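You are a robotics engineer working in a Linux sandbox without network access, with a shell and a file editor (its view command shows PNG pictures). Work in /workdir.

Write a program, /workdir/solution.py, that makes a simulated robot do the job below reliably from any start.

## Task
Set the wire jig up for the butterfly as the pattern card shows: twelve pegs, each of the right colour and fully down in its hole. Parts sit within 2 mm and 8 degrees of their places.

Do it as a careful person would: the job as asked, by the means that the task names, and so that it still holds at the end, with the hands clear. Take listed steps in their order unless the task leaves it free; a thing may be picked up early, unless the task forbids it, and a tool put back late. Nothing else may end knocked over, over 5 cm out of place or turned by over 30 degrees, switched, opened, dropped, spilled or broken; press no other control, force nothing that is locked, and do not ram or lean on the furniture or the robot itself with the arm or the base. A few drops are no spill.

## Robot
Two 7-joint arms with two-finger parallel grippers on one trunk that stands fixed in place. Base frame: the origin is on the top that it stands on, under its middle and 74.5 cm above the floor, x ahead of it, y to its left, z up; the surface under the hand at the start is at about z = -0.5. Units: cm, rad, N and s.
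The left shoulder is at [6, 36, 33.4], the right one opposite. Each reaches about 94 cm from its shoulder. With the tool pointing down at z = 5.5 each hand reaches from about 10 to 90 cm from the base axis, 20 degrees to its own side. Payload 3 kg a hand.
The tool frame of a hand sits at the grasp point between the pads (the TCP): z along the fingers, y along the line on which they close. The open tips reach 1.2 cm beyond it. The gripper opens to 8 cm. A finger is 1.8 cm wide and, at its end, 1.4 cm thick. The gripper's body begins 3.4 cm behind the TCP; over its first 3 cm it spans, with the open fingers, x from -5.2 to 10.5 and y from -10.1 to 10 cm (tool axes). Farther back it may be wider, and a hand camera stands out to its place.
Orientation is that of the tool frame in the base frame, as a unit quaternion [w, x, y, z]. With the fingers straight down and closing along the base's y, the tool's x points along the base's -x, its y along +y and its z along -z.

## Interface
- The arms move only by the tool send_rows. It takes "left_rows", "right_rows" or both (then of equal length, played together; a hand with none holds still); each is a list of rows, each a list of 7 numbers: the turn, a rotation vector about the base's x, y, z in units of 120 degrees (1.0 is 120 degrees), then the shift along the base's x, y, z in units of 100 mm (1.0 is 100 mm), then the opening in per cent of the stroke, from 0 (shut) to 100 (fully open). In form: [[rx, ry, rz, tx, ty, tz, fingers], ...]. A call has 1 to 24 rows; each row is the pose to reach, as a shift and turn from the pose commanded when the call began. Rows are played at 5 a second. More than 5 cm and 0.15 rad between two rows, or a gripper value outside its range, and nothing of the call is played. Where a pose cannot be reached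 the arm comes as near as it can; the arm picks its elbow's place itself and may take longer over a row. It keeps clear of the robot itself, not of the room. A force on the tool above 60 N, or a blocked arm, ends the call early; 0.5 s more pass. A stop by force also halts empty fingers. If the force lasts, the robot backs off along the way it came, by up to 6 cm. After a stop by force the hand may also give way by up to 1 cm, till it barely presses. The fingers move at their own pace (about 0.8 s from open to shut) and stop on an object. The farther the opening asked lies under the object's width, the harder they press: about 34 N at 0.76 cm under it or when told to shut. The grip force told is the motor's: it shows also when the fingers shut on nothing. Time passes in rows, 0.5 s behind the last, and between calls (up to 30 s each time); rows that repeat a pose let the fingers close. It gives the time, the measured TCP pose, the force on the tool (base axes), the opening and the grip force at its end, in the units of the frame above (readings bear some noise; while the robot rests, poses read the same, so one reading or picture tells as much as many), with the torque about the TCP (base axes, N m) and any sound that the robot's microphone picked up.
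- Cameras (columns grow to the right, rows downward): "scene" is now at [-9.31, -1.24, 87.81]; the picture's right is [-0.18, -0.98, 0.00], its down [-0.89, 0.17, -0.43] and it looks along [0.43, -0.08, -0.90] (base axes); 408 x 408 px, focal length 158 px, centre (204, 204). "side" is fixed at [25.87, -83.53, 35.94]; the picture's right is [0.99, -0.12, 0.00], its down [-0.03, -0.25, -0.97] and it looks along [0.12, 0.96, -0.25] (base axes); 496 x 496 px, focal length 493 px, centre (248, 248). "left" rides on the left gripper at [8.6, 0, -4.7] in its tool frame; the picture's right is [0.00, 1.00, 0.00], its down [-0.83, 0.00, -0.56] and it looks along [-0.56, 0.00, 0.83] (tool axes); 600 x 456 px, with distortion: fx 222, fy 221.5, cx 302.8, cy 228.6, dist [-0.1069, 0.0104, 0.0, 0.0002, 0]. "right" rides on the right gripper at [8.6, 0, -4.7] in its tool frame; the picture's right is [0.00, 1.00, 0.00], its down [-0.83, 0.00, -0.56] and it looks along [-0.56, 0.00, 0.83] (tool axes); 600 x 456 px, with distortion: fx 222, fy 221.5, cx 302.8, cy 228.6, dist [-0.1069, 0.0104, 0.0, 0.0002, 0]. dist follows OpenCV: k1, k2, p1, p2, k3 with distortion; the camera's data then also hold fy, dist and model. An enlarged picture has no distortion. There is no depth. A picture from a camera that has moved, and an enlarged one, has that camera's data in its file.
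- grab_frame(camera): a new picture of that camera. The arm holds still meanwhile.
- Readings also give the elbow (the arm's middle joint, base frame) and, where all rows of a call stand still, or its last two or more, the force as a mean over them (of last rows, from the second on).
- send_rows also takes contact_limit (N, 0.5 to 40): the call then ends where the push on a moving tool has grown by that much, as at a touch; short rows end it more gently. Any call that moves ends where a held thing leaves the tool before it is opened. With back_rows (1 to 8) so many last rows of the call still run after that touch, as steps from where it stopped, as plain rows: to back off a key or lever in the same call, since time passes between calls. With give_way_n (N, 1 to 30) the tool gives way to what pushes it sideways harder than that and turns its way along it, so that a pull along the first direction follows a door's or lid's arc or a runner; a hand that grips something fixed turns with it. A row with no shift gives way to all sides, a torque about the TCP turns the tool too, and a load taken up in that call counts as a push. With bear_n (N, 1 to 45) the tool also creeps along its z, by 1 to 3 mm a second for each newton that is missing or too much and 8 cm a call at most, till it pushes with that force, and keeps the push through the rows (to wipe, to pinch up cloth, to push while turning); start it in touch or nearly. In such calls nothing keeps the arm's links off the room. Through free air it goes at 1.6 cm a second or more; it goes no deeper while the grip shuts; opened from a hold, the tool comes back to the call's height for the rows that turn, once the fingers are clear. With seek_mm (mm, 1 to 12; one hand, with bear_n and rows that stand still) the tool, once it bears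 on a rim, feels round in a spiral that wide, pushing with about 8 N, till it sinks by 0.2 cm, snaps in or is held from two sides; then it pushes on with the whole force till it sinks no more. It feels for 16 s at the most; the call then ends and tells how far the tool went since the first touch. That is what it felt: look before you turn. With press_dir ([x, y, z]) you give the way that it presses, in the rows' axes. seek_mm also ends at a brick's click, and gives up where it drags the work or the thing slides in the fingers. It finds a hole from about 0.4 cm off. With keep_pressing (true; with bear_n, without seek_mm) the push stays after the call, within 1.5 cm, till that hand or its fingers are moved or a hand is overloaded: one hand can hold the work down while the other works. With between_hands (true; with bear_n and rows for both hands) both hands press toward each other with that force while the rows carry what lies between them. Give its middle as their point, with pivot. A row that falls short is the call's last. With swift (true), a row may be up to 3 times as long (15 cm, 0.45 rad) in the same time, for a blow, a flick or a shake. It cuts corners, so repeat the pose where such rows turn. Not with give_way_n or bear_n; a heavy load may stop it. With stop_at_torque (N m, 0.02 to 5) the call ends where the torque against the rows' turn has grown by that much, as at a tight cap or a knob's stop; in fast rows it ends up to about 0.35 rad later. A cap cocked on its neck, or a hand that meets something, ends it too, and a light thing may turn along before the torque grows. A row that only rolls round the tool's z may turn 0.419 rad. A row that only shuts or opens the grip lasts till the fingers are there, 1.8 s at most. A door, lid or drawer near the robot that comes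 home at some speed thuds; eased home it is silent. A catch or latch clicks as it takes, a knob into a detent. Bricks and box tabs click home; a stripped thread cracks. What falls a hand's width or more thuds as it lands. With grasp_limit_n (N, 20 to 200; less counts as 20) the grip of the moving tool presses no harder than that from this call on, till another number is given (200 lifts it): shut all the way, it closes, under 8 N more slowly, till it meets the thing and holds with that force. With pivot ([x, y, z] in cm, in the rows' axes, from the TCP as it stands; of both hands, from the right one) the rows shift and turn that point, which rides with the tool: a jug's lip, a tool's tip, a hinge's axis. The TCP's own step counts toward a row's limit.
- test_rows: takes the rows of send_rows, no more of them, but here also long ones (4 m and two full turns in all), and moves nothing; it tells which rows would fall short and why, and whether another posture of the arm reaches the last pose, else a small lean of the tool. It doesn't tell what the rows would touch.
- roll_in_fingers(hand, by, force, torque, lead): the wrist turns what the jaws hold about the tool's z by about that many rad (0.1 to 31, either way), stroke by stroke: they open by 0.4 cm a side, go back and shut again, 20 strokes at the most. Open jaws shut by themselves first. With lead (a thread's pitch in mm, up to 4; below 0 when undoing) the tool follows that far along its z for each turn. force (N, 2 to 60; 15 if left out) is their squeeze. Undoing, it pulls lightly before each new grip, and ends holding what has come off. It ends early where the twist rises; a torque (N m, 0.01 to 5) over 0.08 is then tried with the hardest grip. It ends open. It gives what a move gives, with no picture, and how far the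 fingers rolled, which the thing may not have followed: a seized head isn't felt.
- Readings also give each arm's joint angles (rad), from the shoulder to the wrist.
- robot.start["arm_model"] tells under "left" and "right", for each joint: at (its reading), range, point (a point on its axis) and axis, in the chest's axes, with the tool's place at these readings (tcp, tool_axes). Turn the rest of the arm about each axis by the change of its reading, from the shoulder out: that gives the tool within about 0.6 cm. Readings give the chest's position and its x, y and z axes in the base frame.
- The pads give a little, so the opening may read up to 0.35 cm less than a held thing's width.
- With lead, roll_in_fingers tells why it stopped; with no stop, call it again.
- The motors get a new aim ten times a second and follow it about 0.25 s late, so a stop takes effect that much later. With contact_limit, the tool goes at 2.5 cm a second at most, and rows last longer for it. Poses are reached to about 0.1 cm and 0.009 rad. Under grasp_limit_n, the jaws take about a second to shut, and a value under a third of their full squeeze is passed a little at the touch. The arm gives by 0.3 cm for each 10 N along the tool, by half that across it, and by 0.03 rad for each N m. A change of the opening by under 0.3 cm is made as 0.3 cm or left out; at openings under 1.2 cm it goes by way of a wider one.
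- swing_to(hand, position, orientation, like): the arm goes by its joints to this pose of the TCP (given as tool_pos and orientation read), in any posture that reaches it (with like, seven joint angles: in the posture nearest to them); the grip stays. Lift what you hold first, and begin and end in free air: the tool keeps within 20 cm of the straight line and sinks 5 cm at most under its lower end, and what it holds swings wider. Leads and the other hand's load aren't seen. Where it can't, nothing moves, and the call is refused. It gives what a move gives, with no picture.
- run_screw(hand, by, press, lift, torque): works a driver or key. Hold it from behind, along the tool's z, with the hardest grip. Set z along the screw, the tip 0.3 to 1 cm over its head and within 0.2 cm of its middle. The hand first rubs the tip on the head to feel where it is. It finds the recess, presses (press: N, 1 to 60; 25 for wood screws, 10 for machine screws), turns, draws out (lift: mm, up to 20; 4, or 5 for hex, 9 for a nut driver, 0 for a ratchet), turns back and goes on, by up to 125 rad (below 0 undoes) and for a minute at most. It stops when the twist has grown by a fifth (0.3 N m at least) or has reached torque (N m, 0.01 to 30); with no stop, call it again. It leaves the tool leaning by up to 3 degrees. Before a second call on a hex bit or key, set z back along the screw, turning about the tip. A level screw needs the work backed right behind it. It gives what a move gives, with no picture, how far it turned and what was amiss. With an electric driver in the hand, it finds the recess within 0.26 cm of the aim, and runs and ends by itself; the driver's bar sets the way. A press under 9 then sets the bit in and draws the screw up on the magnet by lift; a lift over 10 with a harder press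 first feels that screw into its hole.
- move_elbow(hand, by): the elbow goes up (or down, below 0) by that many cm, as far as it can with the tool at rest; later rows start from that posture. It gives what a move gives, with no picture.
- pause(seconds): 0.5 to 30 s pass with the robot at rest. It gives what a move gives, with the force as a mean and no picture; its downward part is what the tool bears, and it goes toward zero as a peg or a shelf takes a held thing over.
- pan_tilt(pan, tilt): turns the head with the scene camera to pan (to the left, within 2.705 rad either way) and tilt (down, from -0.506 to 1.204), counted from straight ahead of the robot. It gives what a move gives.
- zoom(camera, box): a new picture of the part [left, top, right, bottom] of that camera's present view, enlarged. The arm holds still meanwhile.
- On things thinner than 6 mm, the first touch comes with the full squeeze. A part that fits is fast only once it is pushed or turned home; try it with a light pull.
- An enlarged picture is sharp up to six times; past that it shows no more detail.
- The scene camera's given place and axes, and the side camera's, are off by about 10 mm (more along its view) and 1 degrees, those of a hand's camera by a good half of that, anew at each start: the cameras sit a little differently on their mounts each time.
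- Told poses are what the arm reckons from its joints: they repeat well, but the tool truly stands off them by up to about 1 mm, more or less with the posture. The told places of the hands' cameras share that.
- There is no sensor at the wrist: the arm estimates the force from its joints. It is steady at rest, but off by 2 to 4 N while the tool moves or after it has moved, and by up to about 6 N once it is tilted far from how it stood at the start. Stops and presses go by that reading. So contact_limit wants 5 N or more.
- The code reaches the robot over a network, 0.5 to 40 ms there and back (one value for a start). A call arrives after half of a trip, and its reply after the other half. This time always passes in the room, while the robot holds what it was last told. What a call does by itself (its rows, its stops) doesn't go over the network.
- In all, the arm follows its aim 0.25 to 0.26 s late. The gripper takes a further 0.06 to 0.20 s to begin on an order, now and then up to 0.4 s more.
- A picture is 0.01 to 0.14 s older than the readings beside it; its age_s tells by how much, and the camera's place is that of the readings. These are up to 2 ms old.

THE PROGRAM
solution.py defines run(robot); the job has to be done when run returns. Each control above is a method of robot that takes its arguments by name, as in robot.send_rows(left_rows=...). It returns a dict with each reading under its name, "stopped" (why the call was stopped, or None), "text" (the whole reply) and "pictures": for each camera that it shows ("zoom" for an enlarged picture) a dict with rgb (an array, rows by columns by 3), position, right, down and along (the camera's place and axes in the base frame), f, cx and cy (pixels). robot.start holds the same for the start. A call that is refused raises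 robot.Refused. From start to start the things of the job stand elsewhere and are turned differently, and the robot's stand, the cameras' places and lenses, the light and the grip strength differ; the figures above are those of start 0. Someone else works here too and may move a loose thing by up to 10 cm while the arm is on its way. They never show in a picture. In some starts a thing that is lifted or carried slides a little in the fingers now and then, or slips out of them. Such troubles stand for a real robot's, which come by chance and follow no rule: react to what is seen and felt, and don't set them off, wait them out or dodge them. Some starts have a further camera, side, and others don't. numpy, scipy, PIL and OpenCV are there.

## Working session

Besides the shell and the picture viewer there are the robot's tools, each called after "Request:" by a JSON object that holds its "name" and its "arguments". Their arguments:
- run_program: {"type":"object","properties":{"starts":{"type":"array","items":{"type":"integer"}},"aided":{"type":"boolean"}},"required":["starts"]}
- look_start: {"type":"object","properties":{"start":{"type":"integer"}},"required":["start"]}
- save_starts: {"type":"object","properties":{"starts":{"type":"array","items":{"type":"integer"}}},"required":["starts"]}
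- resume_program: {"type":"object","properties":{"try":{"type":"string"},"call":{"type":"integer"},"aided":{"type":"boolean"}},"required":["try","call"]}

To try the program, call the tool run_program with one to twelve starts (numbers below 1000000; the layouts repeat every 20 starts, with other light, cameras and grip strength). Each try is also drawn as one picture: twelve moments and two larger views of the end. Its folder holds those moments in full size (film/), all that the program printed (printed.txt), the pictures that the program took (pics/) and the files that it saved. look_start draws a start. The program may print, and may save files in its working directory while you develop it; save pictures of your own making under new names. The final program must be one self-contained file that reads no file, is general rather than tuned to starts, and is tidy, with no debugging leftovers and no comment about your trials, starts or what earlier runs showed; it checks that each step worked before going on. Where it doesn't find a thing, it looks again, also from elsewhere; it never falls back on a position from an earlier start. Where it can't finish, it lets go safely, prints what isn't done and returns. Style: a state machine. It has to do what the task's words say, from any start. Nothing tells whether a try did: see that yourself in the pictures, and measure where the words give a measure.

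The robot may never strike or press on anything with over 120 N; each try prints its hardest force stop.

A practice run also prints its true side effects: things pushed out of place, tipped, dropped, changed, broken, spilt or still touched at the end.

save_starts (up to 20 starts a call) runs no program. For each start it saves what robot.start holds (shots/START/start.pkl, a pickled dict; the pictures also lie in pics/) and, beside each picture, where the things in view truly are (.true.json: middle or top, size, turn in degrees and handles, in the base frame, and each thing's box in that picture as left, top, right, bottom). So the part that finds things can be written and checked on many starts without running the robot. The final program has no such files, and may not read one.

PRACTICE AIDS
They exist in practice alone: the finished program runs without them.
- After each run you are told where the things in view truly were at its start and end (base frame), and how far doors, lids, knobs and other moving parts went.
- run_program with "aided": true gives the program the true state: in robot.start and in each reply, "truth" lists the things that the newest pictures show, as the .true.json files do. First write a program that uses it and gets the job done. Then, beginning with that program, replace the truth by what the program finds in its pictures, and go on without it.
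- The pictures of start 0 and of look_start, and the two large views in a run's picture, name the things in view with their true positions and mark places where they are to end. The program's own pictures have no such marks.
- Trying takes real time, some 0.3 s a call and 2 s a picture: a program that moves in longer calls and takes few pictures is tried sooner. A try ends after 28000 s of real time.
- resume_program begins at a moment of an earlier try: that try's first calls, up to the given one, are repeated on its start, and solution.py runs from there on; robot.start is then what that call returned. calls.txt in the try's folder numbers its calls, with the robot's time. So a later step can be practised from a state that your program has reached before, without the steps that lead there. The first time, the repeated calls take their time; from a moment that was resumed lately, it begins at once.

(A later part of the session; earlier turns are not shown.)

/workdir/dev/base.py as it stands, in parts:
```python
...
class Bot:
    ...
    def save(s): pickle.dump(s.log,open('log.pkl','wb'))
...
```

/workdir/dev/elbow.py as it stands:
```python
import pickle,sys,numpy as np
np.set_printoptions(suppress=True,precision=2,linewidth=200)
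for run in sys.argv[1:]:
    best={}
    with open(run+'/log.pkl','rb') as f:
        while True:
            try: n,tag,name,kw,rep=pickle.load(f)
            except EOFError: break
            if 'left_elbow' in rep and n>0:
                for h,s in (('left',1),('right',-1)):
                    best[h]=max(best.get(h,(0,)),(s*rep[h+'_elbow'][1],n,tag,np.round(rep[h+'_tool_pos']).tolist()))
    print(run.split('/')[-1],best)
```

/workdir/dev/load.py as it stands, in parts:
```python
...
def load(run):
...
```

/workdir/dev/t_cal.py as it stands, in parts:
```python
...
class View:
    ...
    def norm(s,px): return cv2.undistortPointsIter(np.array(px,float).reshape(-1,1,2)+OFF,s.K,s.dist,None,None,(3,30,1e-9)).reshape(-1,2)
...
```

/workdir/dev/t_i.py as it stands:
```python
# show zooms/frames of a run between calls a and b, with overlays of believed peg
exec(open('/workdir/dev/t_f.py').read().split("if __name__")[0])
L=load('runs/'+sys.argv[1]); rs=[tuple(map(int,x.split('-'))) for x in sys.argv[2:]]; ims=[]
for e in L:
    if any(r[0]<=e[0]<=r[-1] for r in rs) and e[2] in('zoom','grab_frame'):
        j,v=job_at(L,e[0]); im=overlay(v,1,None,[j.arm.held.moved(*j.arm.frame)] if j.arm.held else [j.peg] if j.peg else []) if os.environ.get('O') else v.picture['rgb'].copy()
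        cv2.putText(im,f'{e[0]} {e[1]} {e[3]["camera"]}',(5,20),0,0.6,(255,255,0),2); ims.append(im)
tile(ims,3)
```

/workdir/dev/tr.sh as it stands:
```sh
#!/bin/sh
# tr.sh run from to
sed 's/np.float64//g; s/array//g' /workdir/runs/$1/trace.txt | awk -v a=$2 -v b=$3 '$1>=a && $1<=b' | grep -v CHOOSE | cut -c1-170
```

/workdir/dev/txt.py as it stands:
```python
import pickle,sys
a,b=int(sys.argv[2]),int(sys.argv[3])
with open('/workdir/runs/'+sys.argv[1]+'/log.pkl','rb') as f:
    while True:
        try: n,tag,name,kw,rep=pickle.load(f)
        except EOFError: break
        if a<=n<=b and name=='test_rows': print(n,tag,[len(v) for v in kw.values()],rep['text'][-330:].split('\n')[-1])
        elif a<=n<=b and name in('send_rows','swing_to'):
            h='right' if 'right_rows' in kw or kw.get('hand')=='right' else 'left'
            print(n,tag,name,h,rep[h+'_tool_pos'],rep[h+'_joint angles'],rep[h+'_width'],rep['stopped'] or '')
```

Request:
{"name": "run_program", "arguments": {"starts": [40,42,44,46,47,50,51,53,55,57,58,49], "aided": true}}

```text
start 40: the program ran to its end; ended at 505 s after 626 calls; force stops 0; side effects: none; picture: runs/013_start40/film.png
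truly, at the start (base frame, cm): wire jig middle [27.4, -2.2, 1.2], turned -103.0 degrees; blue jig peg middle [22.2, 16.0, 1.9], turned -97.0 degrees; blue jig peg middle [24.6, -18.1, 2.4], turned -103.0 degrees; red jig peg middle [32.1, 13.2, 2.4], turned -103.0 degrees; red jig peg middle [23.5, -22.8, 2.4], turned -103.0 degrees; green jig peg middle [36.7, 12.1, 2.4], turned -103.0 degrees; green jig peg middle [28.2, -23.9, 2.4], turned -103.0 degrees; green jig peg middle [28.5, 19.0, 2.4], turned -103.0 degrees; green jig peg middle [20.0, -17.0, 2.4], turned -103.0 degrees; yellow jig peg middle [37.8, 16.8, 2.4], turned -103.0 degrees; yellow jig peg middle [18.9, -21.7, 2.4], turned -103.0 degrees; yellow jig peg middle [33.2, 17.9, 2.4], turned -103.0 degrees; yellow jig peg middle [29.3, -19.2, 2.4], turned -103.0 degrees; pattern card middle [56.4, -2.3, 12.7], turned -99.0 degrees; peg block middle [32.6, 15.6, 1.1], turned -103.0 degrees; wire jig board middle [27.4, -2.2, -0.1], turned -103.0 degrees
truly, at the end (base frame, cm): wire jig middle [26.8, -2.0, 1.2], turned -106.0 degrees; blue jig peg middle [32.2, 2.6, 2.6], turned -98.0 degrees; blue jig peg middle [29.0, -8.9, 2.6], turned -105.0 degrees; red jig peg middle [24.0, 2.9, 2.6], turned -105.0 degrees; red jig peg middle [21.8, -4.8, 2.6], turned -105.0 degrees; green jig peg middle [28.7, -2.6, 2.6], turned -103.0 degrees; green jig peg middle [24.8, -1.5, 2.6], turned -105.0 degrees; green jig peg middle [28.9, 5.6, 2.6], turned -105.0 degrees; green jig peg middle [24.6, -9.8, 2.6], turned -105.0 degrees; yellow jig peg middle [33.1, -1.7, 2.6], turned -105.0 degrees; yellow jig peg middle [32.0, -5.6, 2.6], turned -106.0 degrees; yellow jig peg middle [23.1, 7.3, 2.6], turned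 -105.0 degrees; yellow jig peg middle [18.8, -8.1, 2.6], turned -103.0 degrees
126 VERIFY: the jig is not where it was seen
375 VERIFY: the jig is not where it was seen
583 VERIFY: the jig is not where it was seen
626 All pegs are set as the card shows.

start 42: the program ran to its end; ended at 387 s after 524 calls; force stops 0; side effects: none; picture: runs/013_start42/film.png
truly, at the start (base frame, cm): wire jig middle [31.4, -2.5, 1.6], turned -79.0 degrees; blue jig peg middle [20.8, 9.6, 2.3], turned -15.0 degrees; blue jig peg middle [35.5, -18.1, 2.8], turned -79.0 degrees; red jig peg middle [29.3, 13.5, 2.8], turned -79.0 degrees; red jig peg middle [36.4, -22.9, 2.8], turned -79.0 degrees; green jig peg middle [34.0, 14.4, 2.8], turned -79.0 degrees; green jig peg middle [41.1, -21.9, 2.8], turned -79.0 degrees; green jig peg middle [23.7, 17.3, 2.8], turned -79.0 degrees; green jig peg middle [30.8, -19.1, 2.8], turned -79.0 degrees; yellow jig peg middle [33.1, 19.1, 2.8], turned -79.0 degrees; yellow jig peg middle [31.7, -23.8, 2.8], turned -79.0 degrees; yellow jig peg middle [28.4, 18.2, 2.8], turned -79.0 degrees; yellow jig peg middle [40.2, -17.2, 2.8], turned -79.0 degrees; pattern card middle [54.0, 10.1, 13.1], turned -83.0 degrees; peg block middle [35.9, -20.5, 1.5], turned -79.0 degrees; peg block middle [28.9, 15.8, 1.5], turned -79.0 degrees
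truly, at the end (base frame, cm): wire jig middle [31.4, -2.5, 1.6], turned -79.0 degrees; blue jig peg middle [34.2, 4.1, 3.0], turned -75.0 degrees; blue jig peg middle [36.5, -7.7, 3.0], turned -79.0 degrees; red jig peg middle [26.7, 0.6, 3.0], turned -79.0 degrees; red jig peg middle [28.2, -7.2, 3.0], turned -79.0 degrees; green jig peg middle [33.4, -2.2, 3.0], turned -79.0 degrees; green jig peg middle [29.4, -2.9, 3.0], turned -79.0 degrees; green jig peg middle [29.9, 5.3, 3.0], turned -79.0 degrees; green jig peg middle [32.9, -10.4, 3.0], turned -79.0 degrees; yellow jig peg middle [37.7, -3.3, 3.0], turned -79.0 degrees; yellow jig peg middle [27.0, -11.5, 3.0], turned -79.0 degrees; yellow jig peg middle [36.9, 0.6, 3.0], turned -79.0 degrees; yellow jig peg middle [24.0, 4.2, 3.0], turned -79.0 degrees
524 All pegs are set as the card shows.

start 44: the program ran to its end; ended at 392 s after 524 calls; force stops 0; side effects: none; picture: runs/013_start44/film.png
truly, at the start (base frame, cm): wire jig middle [30.6, 0.9, 1.3], turned -91.0 degrees; blue jig peg middle [23.8, 15.5, 2.1], turned -90.0 degrees; blue jig peg middle [31.2, -15.2, 2.6], turned -91.0 degrees; red jig peg middle [32.0, 17.0, 2.6], turned -91.0 degrees; red jig peg middle [31.1, -20.0, 2.6], turned -91.0 degrees; green jig peg middle [36.8, 16.9, 2.6], turned -91.0 degrees; green jig peg middle [35.9, -20.1, 2.6], turned -91.0 degrees; green jig peg middle [27.3, 21.9, 2.6], turned -91.0 degrees; green jig peg middle [26.4, -15.1, 2.6], turned -91.0 degrees; yellow jig peg middle [36.9, 21.7, 2.6], turned -91.0 degrees; yellow jig peg middle [26.3, -19.9, 2.6], turned -91.0 degrees; yellow jig peg middle [32.1, 21.8, 2.6], turned -91.0 degrees; yellow jig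 peg middle [36.0, -15.3, 2.6], turned -91.0 degrees; pattern card middle [57.4, 7.2, 12.9], turned -92.0 degrees; peg block middle [32.0, 19.4, 1.2], turned -91.0 degrees; peg block middle [31.2, -17.6, 1.2], turned -91.0 degrees
truly, at the end (base frame, cm): wire jig middle [30.6, 0.9, 1.3], turned -91.0 degrees; blue jig peg middle [34.7, 6.8, 2.8], turned -101.0 degrees; blue jig peg middle [34.5, -5.2, 2.8], turned -91.0 degrees; red jig peg middle [26.7, 5.0, 2.8], turned -91.0 degrees; red jig peg middle [26.5, -3.0, 2.8], turned -92.0 degrees; green jig peg middle [32.6, 0.8, 2.8], turned -91.0 degrees; green jig peg middle [28.6, 1.0, 2.8], turned -91.0 degrees; green jig peg middle [30.8, 8.9, 2.8], turned -91.0 degrees; green jig peg middle [30.4, -7.1, 2.8], turned -91.0 degrees; yellow jig peg middle [24.8, 9.0, 2.8], turned -91.0 degrees; yellow jig peg middle [36.5, -1.2, 2.8], turned -92.0 degrees; yellow jig peg middle [36.6, 2.8, 2.8], turned -92.0 degrees; yellow jig peg middle [24.4, -7.0, 2.8], turned -92.0 degrees
524 All pegs are set as the card shows.

start 46: the program ran to its end; ended at 404 s after 525 calls; force stops 0; side effects: none; picture: runs/013_start46/film.png
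truly, at the start (base frame, cm): wire jig middle [26.2, -0.7, 1.5], turned -87.0 degrees; blue jig peg middle [17.6, 13.7, 2.3], turned 60.0 degrees; blue jig peg middle [28.2, -16.7, 2.8], turned -87.0 degrees; red jig peg middle [26.3, 15.4, 2.8], turned -87.0 degrees; red jig peg middle [28.5, -21.5, 2.8], turned -87.0 degrees; green jig peg middle [31.0, 15.7, 2.8], turned -87.0 degrees; green jig peg middle [33.3, -21.2, 2.8], turned -87.0 degrees; green jig peg middle [21.2, 19.9, 2.8], turned -87.0 degrees; green jig peg middle [23.4, -17.0, 2.8], turned -87.0 degrees; yellow jig peg middle [30.8, 20.5, 2.8], turned -87.0 degrees; yellow jig peg middle [23.7, -21.8, 2.8], turned -87.0 degrees; yellow jig peg middle [26.0, 20.2, 2.8], turned -87.0 degrees; yellow jig peg middle [33.0, -16.4, 2.8], turned -87.0 degrees; pattern card middle [52.2, -5.6, 13.1], turned -95.0 degrees; peg block middle [26.1, 17.8, 1.4], turned -87.0 degrees; peg block middle [28.3, -19.1, 1.4], turned -87.0 degrees
truly, at the end (base frame, cm): wire jig middle [26.1, -0.7, 1.5], turned -87.0 degrees; blue jig peg middle [29.8, 5.5, 3.0], turned 60.0 degrees; blue jig peg middle [30.4, -6.5, 3.0], turned -87.0 degrees; red jig peg middle [21.9, 3.1, 3.0], turned -86.0 degrees; red jig peg middle [22.3, -4.9, 3.0], turned -86.0 degrees; green jig peg middle [28.1, -0.6, 3.0], turned -86.0 degrees; green jig peg middle [24.1, -0.8, 3.0], turned -86.0 degrees; green jig peg middle [25.7, 7.3, 3.0], turned -87.0 degrees; green jig peg middle [26.5, -8.7, 3.0], turned -87.0 degrees; yellow jig peg middle [19.7, 7.0, 3.0], turned -86.0 degrees; yellow jig peg middle [20.5, -9.0, 3.0], turned -86.0 degrees; yellow jig peg middle [32.0, 1.6, 3.0], turned -87.0 degrees; yellow jig peg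 middle [32.2, -2.4, 3.0], turned -87.0 degrees
525 All pegs are set as the card shows.

start 47: the program ran to its end; ended at 398 s after 524 calls; force stops 0; side effects: none; picture: runs/013_start47/film.png
truly, at the start (base frame, cm): wire jig middle [26.8, 1.8, 0.7], turned -175.0 degrees; blue jig peg middle [16.9, 16.1, 1.5], turned -68.0 degrees; blue jig peg middle [25.2, -12.9, 2.0], turned -92.0 degrees; red jig peg middle [26.2, 19.3, 2.0], turned -92.0 degrees; red jig peg middle [25.1, -17.7, 2.0], turned -92.0 degrees; green jig peg middle [31.0, 19.1, 2.0], turned -92.0 degrees; green jig peg middle [29.9, -17.8, 2.0], turned -92.0 degrees; green jig peg middle [21.6, 24.2, 2.0], turned -92.0 degrees; green jig peg middle [20.4, -12.7, 2.0], turned -92.0 degrees; yellow jig peg middle [35.5, 21.6, 1.5], turned -40.0 degrees; yellow jig peg middle [20.3, -17.5, 2.0], turned -92.0 degrees; yellow jig peg middle [26.4, 24.1, 2.0], turned -92.0 degrees; yellow jig peg middle [30.0, -13.0, 2.0], turned -92.0 degrees; pattern card middle [50.6, -4.4, 12.3], turned -94.0 degrees; peg block middle [26.3, 21.7, 0.6], turned -92.0 degrees
truly, at the end (base frame, cm): wire jig middle [26.8, 1.8, 0.7], turned -175.0 degrees; blue jig peg middle [33.1, -1.6, 2.2], turned -68.0 degrees; blue jig peg middle [21.2, -2.8, 2.2], turned -92.0 degrees; red jig peg middle [30.4, 6.1, 2.2], turned -92.0 degrees; red jig peg middle [22.4, 5.3, 2.2], turned -91.0 degrees; green jig peg middle [26.6, 3.8, 2.2], turned -92.0 degrees; green jig peg middle [18.8, 1.0, 2.2], turned -92.0 degrees; green jig peg middle [34.8, 2.5, 2.2], turned -102.0 degrees; green jig peg middle [27.0, -0.2, 2.2], turned -92.0 degrees; yellow jig peg middle [34.2, 8.5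, 2.2], turned -40.0 degrees; yellow jig peg middle [29.4, -4.0, 2.2], turned -92.0 degrees; yellow jig peg middle [18.2, 7.0, 2.2], turned -92.0 degrees; yellow jig peg middle [25.4, -4.4, 2.2], turned -92.0 degrees
524 All pegs are set as the card shows.

start 50: the program ran to its end; ended at 431 s after 533 calls; force stops 0; side effects: none; picture: runs/013_start50/film.png
truly, at the start (base frame, cm): wire jig middle [27.6, 1.4, 0.9], turned -76.0 degrees; blue jig peg middle [14.1, 17.3, 1.7], turned 58.0 degrees; blue jig peg middle [32.4, -14.0, 2.2], turned -76.0 degrees; red jig peg middle [24.7, 17.3, 2.2], turned -76.0 degrees; red jig peg middle [33.5, -18.6, 2.2], turned -76.0 degrees; green jig peg middle [29.4, 18.4, 2.2], turned -76.0 degrees; green jig peg middle [38.2, -17.5, 2.2], turned -76.0 degrees; green jig peg middle [18.9, 20.8, 2.2], turned -76.0 degrees; green jig peg middle [27.7, -15.1, 2.2], turned -76.0 degrees; yellow jig peg middle [28.2, 23.1, 2.2], turned -76.0 degrees; yellow jig peg middle [28.8, -19.8, 2.2], turned -76.0 degrees; yellow jig peg middle [23.6, 22.0, 2.2], turned -76.0 degrees; yellow jig peg middle [37.0, -12.8, 2.2], turned -76.0 degrees; pattern card middle [52.6, 7.4, 12.5], turned -75.0 degrees; peg block middle [24.1, 19.6, 0.8], turned -76.0 degrees; peg block middle [32.9, -16.3, 0.8], turned -76.0 degrees
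truly, at the end (base frame, cm): wire jig middle [27.5, 1.4, 0.9], turned -76.0 degrees; blue jig peg middle [30.0, 8.1, 2.4], turned 68.0 degrees; blue jig peg middle [32.8, -3.5, 2.4], turned -77.0 degrees; red jig peg middle [22.7, 4.3, 2.4], turned -76.0 degrees; red jig peg middle [24.6, -3.5, 2.4], turned -78.0 degrees; green jig peg middle [29.5, 1.8, 2.4], turned -76.0 degrees; green jig peg middle [25.6, 0.9, 2.4], turned -76.0 degrees; green jig peg middle [25.7, 9.1, 2.4], turned -77.0 degrees; green jig peg middle [29.4, -6.4, 2.4], turned -76.0 degrees; yellow jig peg middle [33.8, 0.8, 2.4], turned -76.0 degrees; yellow jig peg middle [23.6, -7.8, 2.4], turned -78.0 degrees; yellow jig peg middle [32.9, 4.7, 2.4], turned -76.0 degrees; yellow jig peg middle [19.8, 7.7, 2.4], turned -77.0 degrees
533 All pegs are set as the card shows.

start 51: the program ran to its end; ended at 407 s after 543 calls; force stops 0; side effects: none; picture: runs/013_start51/film.png
truly, at the start (base frame, cm): wire jig middle [29.3, 4.5, 1.3], turned -83.0 degrees; blue jig peg middle [18.3, 17.7, 2.0], turned -18.0 degrees; blue jig peg middle [32.2, -11.3, 2.5], turned -83.0 degrees; red jig peg middle [28.5, 20.6, 2.5], turned -83.0 degrees; red jig peg middle [32.7, -16.1, 2.5], turned -83.0 degrees; green jig peg middle [33.3, 21.2, 2.5], turned -83.0 degrees; green jig peg middle [37.5, -15.6, 2.5], turned -83.0 degrees; green jig peg middle [24.1, 28.4, 2.0], turned 87.0 degrees; green jig peg middle [27.4, -11.9, 2.5], turned -83.0 degrees; yellow jig peg middle [32.7, 26.0, 2.5], turned -83.0 degrees; yellow jig peg middle [28.0, -16.7, 2.5], turned -83.0 degrees; yellow jig peg middle [27.9, 25.4, 2.5], turned -83.0 degrees; yellow jig peg middle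 [37.0, -10.8, 2.5], turned -83.0 degrees; pattern card middle [53.9, 1.7, 12.8], turned -85.0 degrees; peg block middle [28.2, 23.0, 1.2], turned -83.0 degrees; peg block middle [32.5, -13.7, 1.2], turned -83.0 degrees
truly, at the end (base frame, cm): wire jig middle [29.3, 4.5, 1.3], turned -83.0 degrees; blue jig peg middle [32.6, 11.0, 2.7], turned -17.0 degrees; blue jig peg middle [34.0, -0.9, 2.7], turned -83.0 degrees; red jig peg middle [24.9, 8.1, 2.7], turned -83.0 degrees; red jig peg middle [25.8, 0.1, 2.7], turned -82.0 degrees; green jig peg middle [31.3, 4.8, 2.7], turned -83.0 degrees; green jig peg middle [27.3, 4.3, 2.7], turned -83.0 degrees; green jig peg middle [28.4, 12.5, 2.7], turned 67.0 degrees; green jig peg middle [30.3, -3.4, 2.7], turned -83.0 degrees; yellow jig peg middle [22.5, 11.8, 2.7], turned -83.0 degrees; yellow jig peg middle [35.5, 3.2, 2.7], turned -83.0 degrees; yellow jig peg middle [35.1, 7.2, 2.7], turned -83.0 degrees; yellow jig peg middle [24.3, -4.1, 2.7], turned -83.0 degrees
543 All pegs are set as the card shows.

start 53: the program ran to its end; ended at 511 s after 657 calls; force stops 0; side effects: none; picture: runs/013_start53/film.png
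truly, at the start (base frame, cm): wire jig middle [27.6, 1.8, 1.0], turned -23.0 degrees; blue jig peg middle [18.7, 21.3, 1.7], turned -88.0 degrees; blue jig peg middle [26.6, -13.5, 2.2], turned -95.0 degrees; red jig peg middle [29.2, 18.6, 2.2], turned -95.0 degrees; red jig peg middle [26.2, -18.2, 2.2], turned -95.0 degrees; green jig peg middle [34.0, 18.2, 2.2], turned -95.0 degrees; green jig peg middle [31.0, -18.6, 2.2], turned -95.0 degrees; green jig peg middle [24.8, 23.8, 2.2], turned -95.0 degrees; green jig peg middle [21.8, -13.1, 2.2], turned -95.0 degrees; yellow jig peg middle [34.4, 23.0, 2.2], turned -95.0 degrees; yellow jig peg middle [21.4, -17.8, 2.2], turned -95.0 degrees; yellow jig peg middle [29.6, 23.4, 2.2], turned -95.0 degrees; yellow jig peg middle [31.4, -13.9, 2.2], turned -95.0 degrees; pattern card middle [52.6, -4.1, 12.5], turned -97.0 degrees; peg block middle [26.4, -15.9, 0.9], turned -95.0 degrees; peg block middle [29.4, 21.0, 0.9], turned -95.0 degrees
truly, at the end (base frame, cm): wire jig middle [27.6, 1.8, 1.0], turned -23.0 degrees; blue jig peg middle [34.8, 3.1, 2.4], turned -34.0 degrees; blue jig peg middle [23.7, 7.8, 2.4], turned -96.0 degrees; red jig peg middle [29.7, -3.5, 2.4], turned -95.0 degrees; red jig peg middle [22.4, -0.3, 2.4], turned -95.0 degrees; green jig peg middle [35.0, -1.4, 2.4], turned -95.0 degrees; green jig peg middle [20.3, 5.0, 2.4], turned -96.0 degrees; green jig peg middle [28.5, 3.6, 2.4], turned -94.0 degrees; green jig peg middle [26.8, -0.1, 2.4], turned -85.0 degrees; yellow jig peg middle [28.2, 8.1, 2.4], turned -96.0 degrees; yellow jig peg middle [32.6, -6.9, 2.4], turned -96.0 degrees; yellow jig peg middle [31.8, 6.5, 2.4], turned -95.0 degrees; yellow jig peg middle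 [17.9, -0.5, 2.4], turned -96.0 degrees
109 GRIP: the fingers met something on the way to the blue peg
657 All pegs are set as the card shows.

start 55: the program ran to its end; ended at 445 s after 527 calls; force stops 0; side effects: none; picture: runs/013_start55/film.png
truly, at the start (base frame, cm): wire jig middle [29.3, 0.5, 0.8], turned -79.0 degrees; blue jig peg middle [16.5, 14.8, 1.5], turned 15.0 degrees; blue jig peg middle [33.3, -15.1, 2.0], turned -79.0 degrees; red jig peg middle [27.2, 16.5, 2.0], turned -79.0 degrees; red jig peg middle [34.2, -19.9, 2.0], turned -79.0 degrees; green jig peg middle [31.9, 17.4, 2.0], turned -79.0 degrees; green jig peg middle [38.9, -19.0, 2.0], turned -79.0 degrees; green jig peg middle [21.6, 20.3, 2.0], turned -79.0 degrees; green jig peg middle [28.6, -16.1, 2.0], turned -79.0 degrees; yellow jig peg middle [31.0, 22.1, 2.0], turned -79.0 degrees; yellow jig peg middle [29.5, -20.8, 2.0], turned -79.0 degrees; yellow jig peg middle [26.3, 21.2, 2.0], turned -79.0 degrees; yellow jig peg middle [38.0, -14.2, 2.0], turned -79.0 degrees; pattern card middle [54.7, 6.2, 12.4], turned -71.0 degrees; peg block middle [26.8, 18.8, 0.7], turned -79.0 degrees; peg block middle [33.8, -17.5, 0.7], turned -79.0 degrees
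truly, at the end (base frame, cm): wire jig middle [29.2, 0.3, 0.8], turned -81.0 degrees; blue jig peg middle [32.2, 6.8, 2.2], turned 14.0 degrees; blue jig peg middle [34.1, -5.0, 2.2], turned -80.0 degrees; red jig peg middle [24.7, 3.6, 2.2], turned -79.0 degrees; red jig peg middle [25.9, -4.3, 2.2], turned -80.0 degrees; green jig peg middle [31.2, 0.6, 2.2], turned -79.0 degrees; green jig peg middle [27.2, 0.0, 2.2], turned -79.0 degrees; green jig peg middle [27.9, 8.2, 2.2], turned -79.0 degrees; green jig peg middle [30.5, -7.6, 2.2], turned -80.0 degrees; yellow jig peg middle [22.0, 7.2, 2.2], turned -79.0 degrees; yellow jig peg middle [24.6, -8.6, 2.2], turned -80.0 degrees; yellow jig peg middle [34.8, 3.2, 2.2], turned -79.0 degrees; yellow jig peg middle [35.4, -0.8, 2.2], turned -79.0 degrees
527 All pegs are set as the card shows.

start 57: the program ran to its end; ended at 595 s after 801 calls; force stops 0; side effects: none; picture: runs/013_start57/film.png
truly, at the start (base frame, cm): wire jig middle [28.4, -1.9, 0.8], turned -5.0 degrees; blue jig peg middle [22.0, 16.3, 1.6], turned -88.0 degrees; blue jig peg middle [25.5, -16.8, 2.1], turned -103.0 degrees; red jig peg middle [32.7, 14.6, 2.1], turned -103.0 degrees; red jig peg middle [24.4, -21.5, 2.1], turned -103.0 degrees; green jig peg middle [37.4, 13.5, 2.1], turned -103.0 degrees; green jig peg middle [29.1, -22.6, 2.1], turned -103.0 degrees; green jig peg middle [29.1, 20.3, 2.1], turned -103.0 degrees; green jig peg middle [20.8, -15.7, 2.1], turned -103.0 degrees; yellow jig peg middle [38.5, 18.2, 2.1], turned -103.0 degrees; yellow jig peg middle [19.8, -20.4, 2.1], turned -103.0 degrees; yellow jig peg middle [33.8, 19.2, 2.1], turned -103.0 degrees; yellow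 jig peg middle [30.2, -17.9, 2.1], turned -103.0 degrees; pattern card middle [52.9, -11.9, 12.4], turned -94.0 degrees; peg block middle [25.0, -19.2, 0.7], turned -103.0 degrees; wire jig board middle [28.1, -0.9, -0.5], turned -103.0 degrees
truly, at the end (base frame, cm): wire jig middle [28.4, -1.9, 0.8], turned -5.0 degrees; blue jig peg middle [22.8, 2.6, 2.3], turned -124.0 degrees; blue jig peg middle [34.7, 1.6, 2.3], turned -103.0 degrees; red jig peg middle [32.0, -6.2, 2.3], turned -103.0 degrees; red jig peg middle [24.1, -5.6, 2.3], turned -103.0 degrees; green jig peg middle [28.6, 0.1, 2.3], turned -103.0 degrees; green jig peg middle [20.4, -1.2, 2.3], turned -102.0 degrees; green jig peg middle [36.4, -2.6, 2.3], turned -103.0 degrees; green jig peg middle [28.2, -3.9, 2.3], turned -103.0 degrees; yellow jig peg middle [26.9, 4.3, 2.3], turned -103.0 degrees; yellow jig peg middle [35.8, -8.6, 2.3], turned -102.0 degrees; yellow jig peg middle [30.9, 3.9, 2.3], turned -103.0 degrees; yellow jig peg middle [19.9, -7.2, 2.3], turned -103.0 degrees
109 GRIP: the fingers met something on the way to the blue peg
801 All pegs are set as the card shows.

start 58: the program ran to its end; ended at 397 s after 526 calls; force stops 0; side effects: none; picture: runs/013_start58/film.png
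truly, at the start (base frame, cm): wire jig middle [27.9, 2.4, 1.4], turned -102.0 degrees; blue jig peg middle [23.2, 21.3, 2.2], turned 30.0 degrees; blue jig peg middle [25.6, -13.5, 2.7], turned -102.0 degrees; red jig peg middle [32.2, 18.0, 2.7], turned -102.0 degrees; red jig peg middle [24.6, -18.2, 2.7], turned -102.0 degrees; green jig peg middle [36.9, 17.0, 2.7], turned -102.0 degrees; green jig peg middle [29.3, -19.2, 2.7], turned -102.0 degrees; green jig peg middle [28.4, 23.7, 2.7], turned -102.0 degrees; green jig peg middle [20.9, -12.5, 2.7], turned -102.0 degrees; yellow jig peg middle [37.8, 21.7, 2.7], turned -102.0 degrees; yellow jig peg middle [19.9, -17.2, 2.7], turned -102.0 degrees; yellow jig peg middle [33.1, 22.7, 2.7], turned -102.0 degrees; yellow jig peg middle [30.3, -14.5, 2.7], turned -102.0 degrees; pattern card middle [55.6, 9.3, 13.0], turned -95.0 degrees; peg block middle [32.7, 20.3, 1.3], turned -102.0 degrees
truly, at the end (base frame, cm): wire jig middle [27.9, 2.4, 1.4], turned -102.0 degrees; blue jig peg middle [33.1, 7.5, 2.9], turned 30.0 degrees; blue jig peg middle [30.6, -4.3, 2.9], turned -102.0 degrees; red jig peg middle [24.8, 7.2, 2.9], turned -102.0 degrees; red jig peg middle [23.2, -0.7, 2.9], turned -102.0 degrees; green jig peg middle [29.9, 2.0, 2.9], turned -102.0 degrees; green jig peg middle [26.0, 2.8, 2.9], turned -101.0 degrees; green jig peg middle [29.6, 10.3, 2.9], turned -102.0 degrees; green jig peg middle [26.2, -5.4, 2.9], turned -101.0 degrees; yellow jig peg middle [34.2, 3.1, 2.9], turned -102.0 degrees; yellow jig peg middle [33.4, -0.8, 2.9], turned -102.0 degrees; yellow jig peg middle [23.7, 11.5, 2.9], turned -102.0 degrees; yellow jig peg middle [20.4, -4.2, 2.9], turned -102.0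 degrees
526 All pegs are set as the card shows.

start 49: the program ran to its end; ended at 433 s after 547 calls; force stops 0; side effects: none; picture: runs/013_start49/film.png
truly, at the start (base frame, cm): wire jig middle [33.9, -6.5, 1.2], turned -92.0 degrees; blue jig peg middle [28.1, 5.9, 1.5], turned -5.0 degrees; blue jig peg middle [32.7, -22.1, 2.5], turned -91.0 degrees; red jig peg middle [33.1, 10.1, 2.5], turned -91.0 degrees; red jig peg middle [32.7, -26.9, 2.5], turned -91.0 degrees; green jig peg middle [37.9, 10.0, 2.5], turned -91.0 degrees; green jig peg middle [37.5, -27.0, 2.5], turned -91.0 degrees; green jig peg middle [28.4, 14.9, 2.5], turned -91.0 degrees; green jig peg middle [27.9, -22.1, 2.5], turned -91.0 degrees; yellow jig peg middle [38.0, 14.8, 2.5], turned -91.0 degrees; yellow jig peg middle [27.9, -26.9, 2.5], turned -91.0 degrees; yellow jig peg middle [33.2, 14.9, 2.5], turned -91.0 degrees; yellow jig peg middle [37.5, -22.2, 2.5], turned -91.0 degrees; pattern card middle [57.6, 4.3, 12.8], turned -87.0 degrees; peg block middle [32.7, -24.5, 1.1], turned -91.0 degrees; peg block middle [33.1, 12.5, 1.1], turned -91.0 degrees
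truly, at the end (base frame, cm): wire jig middle [33.9, -6.5, 1.2], turned -92.0 degrees; blue jig peg middle [37.6, -12.7, 2.7], turned -101.0 degrees; blue jig peg middle [38.1, -0.7, 2.7], turned -91.0 degrees; red jig peg middle [30.1, -2.4, 2.7], turned -91.0 degrees; red jig peg middle [29.7, -10.4, 2.7], turned -91.0 degrees; green jig peg middle [35.9, -6.6, 2.7], turned -90.0 degrees; green jig peg middle [31.9, -6.5, 2.7], turned -91.0 degrees; green jig peg middle [34.2, 1.4, 2.7], turned -91.0 degrees; green jig peg middle [33.6, -14.5, 2.7], turned -91.0 degrees; yellow jig peg middle [28.2, 1.7, 2.7], turned -30.0 degrees; yellow jig peg middle [39.8, -8.8, 2.7], turned -91.0 degrees; yellow jig peg middle [40.0, -4.7, 2.7], turned -110.0 degrees; yellow jig peg middle [27.6, -14.3, 2.7], turned -91.0 degrees
546 All pegs are set as the card shows.
```

```bash
cd /workdir && ls runs/013_start40; dev/tr.sh 013_start53 95 175; echo; dev/tr.sh 013_start57 95 175; for r in runs/013*; do echo $r; grep -E "feel True" $r/trace.txt | sed 's/[][]/ /g' | awk '$6>0.85 || $6<0.4'; grep -E "set False" $r/trace.txt | sed 's/np.float64//g; s/array//g' | head -5; done; python3 dev/elbow.py runs/013*
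```

```text
calls.txt
film
film.png
log.pkl
pics
printed.txt
solution.py
trace.txt
105    peg blue [18.63 21.29  1.67] err [-1.97  2.99  0.37] tilt 0/90 [ 0.  0. -1.] [0.85 0.92 0.  ]
105 GRIP right t 80.8
106    grasp [18.63 21.29  2.87] 0 0.0 2.5 3.5 0.0
109    feel True [-0.07  0.05  0.77] [-1.9  0.4  0.6]
109 !! GRIP: the fingers met something on the way to the blue peg
109 RECOVER right t 83.8
115 FIND_JIG right t 94.8
119    jig [27.52  1.77  1.75] -23.43
119 READ_CARD right t 96.6
123 SURVEY right t 99.0
138    jig [27.55  1.79  1.78] -23.43
138    filled 0 loose 12
138       blue [ 26.51 -13.53   2.08] err [-0.09 -0.03 -0.12] tilt 0/0
138       blue [20.52 18.22  1.3 ] err [-0.08 -0.08 -0.  ] tilt 90/90
138       red [ 26.14 -18.4    2.05] err [-0.06 -0.2  -0.15] tilt 0/0
138       red [29.21 18.64  2.07] err [ 0.01  0.04 -0.13] tilt 0/0
138       green [ 21.73 -13.17   2.03] err [-0.07 -0.07 -0.17] tilt 0/0
138       green [34.01 18.23  2.1 ] err [ 0.01  0.03 -0.1 ] tilt 0/0
138       green [ 30.95 -18.84   2.  ] err [-0.05 -0.24 -0.2 ] tilt 0/0
138       green [24.77 23.86  2.18] err [-0.03  0.06 -0.02] tilt 0/0
138       yellow [ 31.33 -13.95   2.06] err [-0.07 -0.05 -0.14] tilt 0/0
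138       yellow [ 21.3  -17.98   2.09] err [-0.1  -0.18 -0.11] tilt 0/0
138       yellow [34.37 23.06  2.15] err [-0.03  0.06 -0.05] tilt 0/0
138       yellow [29.58 23.44  2.19] err [-0.02  0.04 -0.01] tilt 0/0
138 INSPECT right t 107.4
139    grasp [24.77 23.86  3.38] 0 0.0 1.6 2.6 0.0
151    peg green [24.8  23.78  2.1 ] err [ 0.   -0.02 -0.1 ] tilt 0/0 [ 0.  0. -1.] [0.9  0.98 1.  ]
151 GRIP right t 118.8
152    grasp [24.8  23.78  3.3 ] 0 0.0 1.6 2.6 0.0
155    feel False [ 0.02  0.02 -0.04] [-1.3  1.7 -2. ]
159 INSERT right t 124.9
160    seat E5 [28.37  3.63  3.52] 0
164    jig [27.58  1.75  1.79] -23.44
165    hold  [ 0.02 -0.    0.64] [28.31  3.65  6.29] err [-0.09  0.05 -0.11] tilt 0/0
166    feel False [ 0.02 -0.08 -0.02] [-2.5  1.1 -0.3]
167    feel True [0.02 0.03 0.6 ] [-2.6  0.6 -1.6]
168 VERIFY right t 134.1
171    jig [27.58  1.76  1.78] -23.44
172    set True green [0.08 0.03 0.  ] [1.] -0.27
172 INSPECT right t 136.1
173    grasp [29.21 18.64  3.27] 0 0.0 2.0 3.0 0.0

105    peg blue [22.02 16.32  1.57] err [-0.58  2.42 -0.03] tilt 0/180 [ 0.  0. -1.] [0.85 0.98 0.  ]
105 GRIP right t 77.8
106    grasp [22.02 16.32  2.77] 0 0.0 2.5 3.5 0.0
109    feel True [-0.03 -0.03  1.68] [ 0.   0.7 -0.3]
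109 !! GRIP: the fingers met something on the way to the blue peg
109 RECOVER right t 80.3
112 FIND_JIG right t 84.6
116    jig [28.37 -1.87  1.73] -4.95
116 READ_CARD right t 86.4
120 SURVEY right t 88.6
135    jig [28.41 -1.87  1.67] -4.91
135    filled 0 loose 12
135       blue [ 25.51 -16.83   2.02] err [ 0.01 -0.03 -0.08] tilt 0/0
135       blue [22.6  13.91  1.56] err [ 0.    0.01 -0.04] tilt 180/180
135       red [32.75 14.63  2.06] err [ 0.05  0.03 -0.04] tilt 0/0
135       red [ 24.44 -21.61   1.96] err [ 0.04 -0.11 -0.14] tilt 0/0
135       green [ 20.83 -15.77   1.95] err [ 0.03 -0.07 -0.15] tilt 0/0
135       green [37.43 13.51  2.1 ] err [0.03 0.01 0.  ] tilt 0/0
135       green [ 29.16 -22.73   1.92] err [ 0.06 -0.13 -0.18] tilt 0/0
135       green [29.1  20.37  2.15] err [0.   0.07 0.05] tilt 0/0
135       yellow [ 30.2  -17.95   1.98] err [-0.   -0.05 -0.12] tilt 0/0
135       yellow [33.81 19.34  2.1 ] err [0.01 0.14 0.  ] tilt 0/0
135       yellow [38.53 18.25  2.1 ] err [0.03 0.05 0.  ] tilt 0/0
135       yellow [ 19.88 -21.75   0.93] err [ 0.08 -1.35 -1.17] tilt 58/0
135 INSPECT right t 96.4
136    grasp [29.1  20.37  3.35] 0 0.0 1.6 2.6 0.0
148    peg green [29.11 20.35  2.04] err [ 0.01  0.05 -0.06] tilt 0/0 [ 0.  0. -1.] [0.97 1.   0.98]
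148 GRIP right t 106.8
149    grasp [29.11 20.35  3.24] 0 0.0 1.6 2.6 0.0
152    feel False [ 0.06  0.03 -0.01] [-0.1  1.6  0.1]
156 INSERT right t 112.6
157    seat I4 [36.43 -2.56  3.39] 0
161    jig [28.4  -1.86  1.69] -5.0
162    hold  [ 0.05 -0.    0.62] [36.38 -2.51  6.19] err [-0.02 -0.01 -0.01] tilt 0/0
163    feel False [ 0.02 -0.01  0.  ] [ 0.5  2.3 -1. ]
164    feel True [0.04 0.01 0.62] [ 0.   0.7 -0.3]
165 VERIFY right t 122.0
168    jig [28.41 -1.88  1.72] -4.97
169    set True green [0.06 0.03 0.  ] [1.] -0.28
169 INSPECT right t 124.0
170    grasp [32.75 14.63  3.26] 0 0.0 2.0 3.0 0.0
runs/013_start40
121    feel True  0.04 0.01 1.46    0.9 -0.6 -0.8 
370    feel True  0.03 0.   1.4     0.4 -0.8 -2.3 
578    feel True  0.04 0.02 1.4     1.8 -0.6 -0.1 
runs/013_start42
runs/013_start44
runs/013_start46
363    feel True  0.05 0.   1.48    0.7  0.  -1.1 
runs/013_start47
runs/013_start49
runs/013_start50
365    feel True  0.02 0.02 1.47   1.3 1.4 1.5 
434    feel True  0.01 0.05 1.51    1.1  0.9 -0.3 
469    feel True   0.   -0.03  1.44   0.5 0.4 3.2 
runs/013_start51
runs/013_start53
359    feel True  0.   0.03 0.38   -2.1  1.1  0.  
runs/013_start55
121    feel True  0.05 0.05 1.44   -1.4  1.3  1.3 
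398    feel True  0.   0.   1.45   0.  0.4 0.2 
433    feel True  0.04 0.03 1.47   0.8 0.6 1.8 
runs/013_start57
109    feel True  -0.03 -0.03  1.68    0.   0.7 -0.3 
376    feel True  -0.04 -0.01  0.38   -1.1  0.7  0.2 
646    feel True   0.11 -0.04  0.35   -2.5 -0.1  0.1 
707    feel True  0.02 0.03 0.34   -0.9  2.4  1.8 
runs/013_start58
291    feel True  0.04 0.   1.43   -1.5 -1.  -0.1 
466    feel True  0.03 0.01 1.51    0.1 -2.2 -1.6 
013_start40 {'left': (38.79, 338, 'choose', [40.0, 14.0, 33.0]), 'right': (38.7, 39, 'calibrate', [40.0, -14.0, 33.0])}
013_start42 {'left': (38.81, 300, 'choose', [40.0, 14.0, 33.0]), 'right': (38.7, 39, 'calibrate', [40.0, -14.0, 33.0])}
013_start44 {'left': (38.82, 300, 'choose', [40.0, 14.0, 33.0]), 'right': (38.7, 39, 'calibrate', [40.0, -14.0, 33.0])}
013_start46 {'left': (38.81, 300, 'choose', [40.0, 14.0, 33.0]), 'right': (38.7, 39, 'calibrate', [40.0, -14.0, 33.0])}
013_start47 {'left': (38.8, 5, 'find_jig', [40.0, 14.0, 33.0]), 'right': (38.71, 39, 'calibrate', [40.0, -14.0, 33.0])}
013_start49 {'left': (42.38, 291, 'hand_over', [36.0, 6.0, 26.0]), 'right': (57.9, 302, 'hand_over', [40.0, -14.0, 33.0])}
013_start50 {'left': (38.8, 302, 'choose', [40.0, 14.0, 33.0]), 'right': (38.81, 39, 'calibrate', [40.0, -14.0, 33.0])}
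013_start51 {'left': (38.7, 5, 'find_jig', [40.0, 14.0, 33.0]), 'right': (45.9, 176, 'choose', [31.0, 2.0, 30.0])}
013_start53 {'left': (42.61, 402, 'hand_over', [36.0, 6.0, 26.0]), 'right': (44.59, 112, 'recover', [31.0, 2.0, 30.0])}
013_start55 {'left': (38.8, 301, 'choose', [40.0, 14.0, 33.0]), 'right': (38.72, 39, 'calibrate', [40.0, -14.0, 33.0])}
013_start57 {'left': (42.29, 330, 'hand_over', [36.0, 6.0, 26.0]), 'right': (43.59, 1, 'clear', [45.0, -18.0, 38.0])}
013_start58 {'left': (38.81, 5, 'find_jig', [40.0, 14.0, 33.0]), 'right': (38.8, 39, 'calibrate', [40.0, -14.0, 33.0])}
```

```bash
cd /workdir && cat > dev/moved.py <<'E'
import pickle,sys,numpy as np
# prints changes of the true places of things that are far from both hands
for run in sys.argv[1:]:
    last={}
    with open(run+'/log.pkl','rb') as f:
        while True:
            try: n,tag,name,kw,rep=pickle.load(f)
            except EOFError: break
            T=rep.get('truth')
            if not T: continue
            for t in T:
                old=last.setdefault(t['name'],[])
                c=np.array(t['centre'])
                if not any(np.linalg.norm(c-o[0])<0.5 and abs(o[1]-t.get('tilt',0))<20 for o in old):
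                    d=min(np.linalg.norm(c-rep[h+'_tool_pos']) for h in('left','right'))
                    if n>0 and d>2.5 and tag not in('verify',): print(run[5:],n,tag,t['name'],t['centre'],t.get('tilt'),t.get('yaw'),'hand',round(d,1))
                    old.append((c,t.get('tilt',0)))
E
python3 dev/moved.py runs/013* runs/012*; python3 dev/t_i.py 013_start57 96-105; cp v/a.png v/b.png;  python3 dev/t_i.py 013_start53 96-105; python3 -c "
from PIL import Image
a=Image.open('v/a.png');b=Image.open('v/b.png');c=Image.new('RGB',(a.width,a.height+b.height));c.paste(a,(0,0));c.paste(b,(0,a.height));c.save('v/a.png')"; python3 dev/txt.py 013_start57 93 110
```

```text
013_start40 17 calibrate peg block [24.1, -20.4, 1.1] 0 -103.0 hand 31.3
013_start40 122 insert wire jig [26.9, -3.0, 1.2] 0 -104.0 hand 7.7
013_start40 138 survey peg block [23.8, -20.8, 1.1] 0 -103.0 hand 37.5
013_start40 185 grip yellow jig peg [32.9, 17.5, 2.4] 0 -103.0 hand 7.1
013_start40 286 grip yellow jig peg [37.6, 16.3, 2.4] 0 -103.0 hand 4.9
013_start40 286 grip peg block [32.4, 15.1, 1.1] 0 -104.0 hand 5.9
013_start40 371 insert wire jig [26.7, -2.3, 1.2] 0 -104.0 hand 6.9
013_start40 371 insert blue jig peg [32.0, 2.6, 2.6] 0 -97.0 hand 8.3
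013_start40 371 insert red jig peg [23.7, 2.5, 2.6] 0 -103.0 hand 11.7
013_start40 371 insert green jig peg [28.6, -2.8, 2.6] 0 -102.0 hand 4.6
013_start40 371 insert green jig peg [28.6, 5.4, 2.6] 0 -103.0 hand 11.6
013_start40 371 insert yellow jig peg [33.0, -1.8, 2.6] 0 -103.0 hand 4.1
013_start40 371 insert yellow jig peg [22.8, 6.9, 2.6] 0 -104.0 hand 15.6
013_start40 579 insert red jig peg [24.0, 2.9, 2.6] 0 -105.0 hand 12.2
013_start40 579 insert yellow jig peg [23.1, 7.3, 2.6] 0 -105.0 hand 16.0
013_start42 1 clear wire jig board [31.4, -2.5, 0.3] 0 -79.0 hand 41.4
013_start44 1 clear wire jig board [30.6, 0.9, 0.0] 0 -91.0 hand 42.3
013_start46 5 find_jig wire jig board [26.2, -0.7, 0.2] 0 -87.0 hand 38.5
013_start47 5 find_jig wire jig board [24.7, 3.2, -0.6] 0 -92.0 hand 38.5
013_start47 7 find_jig peg block [25.2, -15.3, 0.6] 0 -92.0 hand 35.2
013_start49 5 find_jig wire jig board [31.9, -6.0, -0.1] 0 -91.0 hand 39.5
013_start50 1 clear wire jig board [27.6, 1.4, -0.4] 0 -76.0 hand 43.8
013_start51 1 clear wire jig board [29.3, 4.5, 0.0] 0 -83.0 hand 40.5
013_start53 5 find_jig wire jig board [26.9, 2.7, -0.3] 0 -95.0 hand 37.6
013_start53 103 inspect blue jig peg [20.6, 18.3, 1.3] 90 -147.0 hand 7.4
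013_start55 5 find_jig wire jig board [29.3, 0.5, -0.5] 0 -79.0 hand 37.7
013_start57 1 clear peg block [33.3, 16.9, 0.7] 0 -103.0 hand 43.1
013_start57 103 inspect blue jig peg [22.6, 13.9, 1.6] 180 114.0 hand 6.6
013_start58 5 find_jig wire jig board [27.9, 2.4, 0.1] 0 -102.0 hand 36.9
013_start58 7 find_jig peg block [25.1, -15.9, 1.3] 0 -102.0 hand 34.9
012_start1 1 clear wire jig board [32.9, -0.6, 0.4] 0 -91.0 hand 43.5
012_start12 2 clear wire jig board [26.8, 0.9, -0.4] 0 -76.0 hand 44.0
012_start14 5 find_jig wire jig board [27.5, 3.5, -0.4] 0 -95.0 hand 37.1
012_start19 5 find_jig wire jig board [30.3, 11.4, 0.4] 0 -83.0 hand 34.1
012_start3 1 clear peg block [29.1, 20.9, 1.1] 0 -78.0 hand 41.7
012_start5 5 find_jig wire jig board [25.4, 7.7, 0.3] 0 -87.0 hand 36.3
93 inspect [5] every row is in reach
94 inspect [2] every row is in reach
95 inspect send_rows right [22.1, 24.37, 15.77] [0.745, 0.534, 0.609, 1.915, -0.414, 0.819, 1.578] 3.46 
98 inspect [1] every row is in reach
99 inspect send_rows right [22.06, 8.31, 15.82] [0.483, 0.101, 0.728, 2.491, -0.131, 0.579, 1.318] 3.46 
102 inspect [1] every row is in reach
103 inspect send_rows right [22.06, 16.3, 7.77] [0.707, 0.51, 0.532, 2.203, -0.49, 0.546, 1.611] 3.46 
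106 grip [5] every row is in reach
107 grip [1] every row is in reach
108 grip send_rows right [22.06, 16.26, 5.85] [0.737, 0.553, 0.494, 2.189, -0.527, 0.52, 1.635] 3.46 
109 grip send_rows right [21.99, 16.29, 4.45] [0.761, 0.583, 0.466, 2.183, -0.552, 0.485, 1.655] 3.46 stopped in row 5 (right hand): the force on the tool changed by as much as was asked; the commanded pose now lies on the row's line, as far along as the tool got
110 recover send_rows right [22.11, 16.22, 5.78] [0.742, 0.553, 0.489, 2.189, -0.524, 0.518, 1.634] 3.46 Traceback (most recent call last):
  File "/workdir/dev/moved.py", line 15, in <module>
    d=min(np.linalg.norm(c-rep[h+'_tool_pos']) for h in('left','right'))
  File "/workdir/dev/moved.py", line 15, in <genexpr>
    d=min(np.linalg.norm(c-rep[h+'_tool_pos']) for h in('left','right'))
                           ~~~^^^^^^^^^^^^^^^
KeyError: 'left_tool_pos'
```

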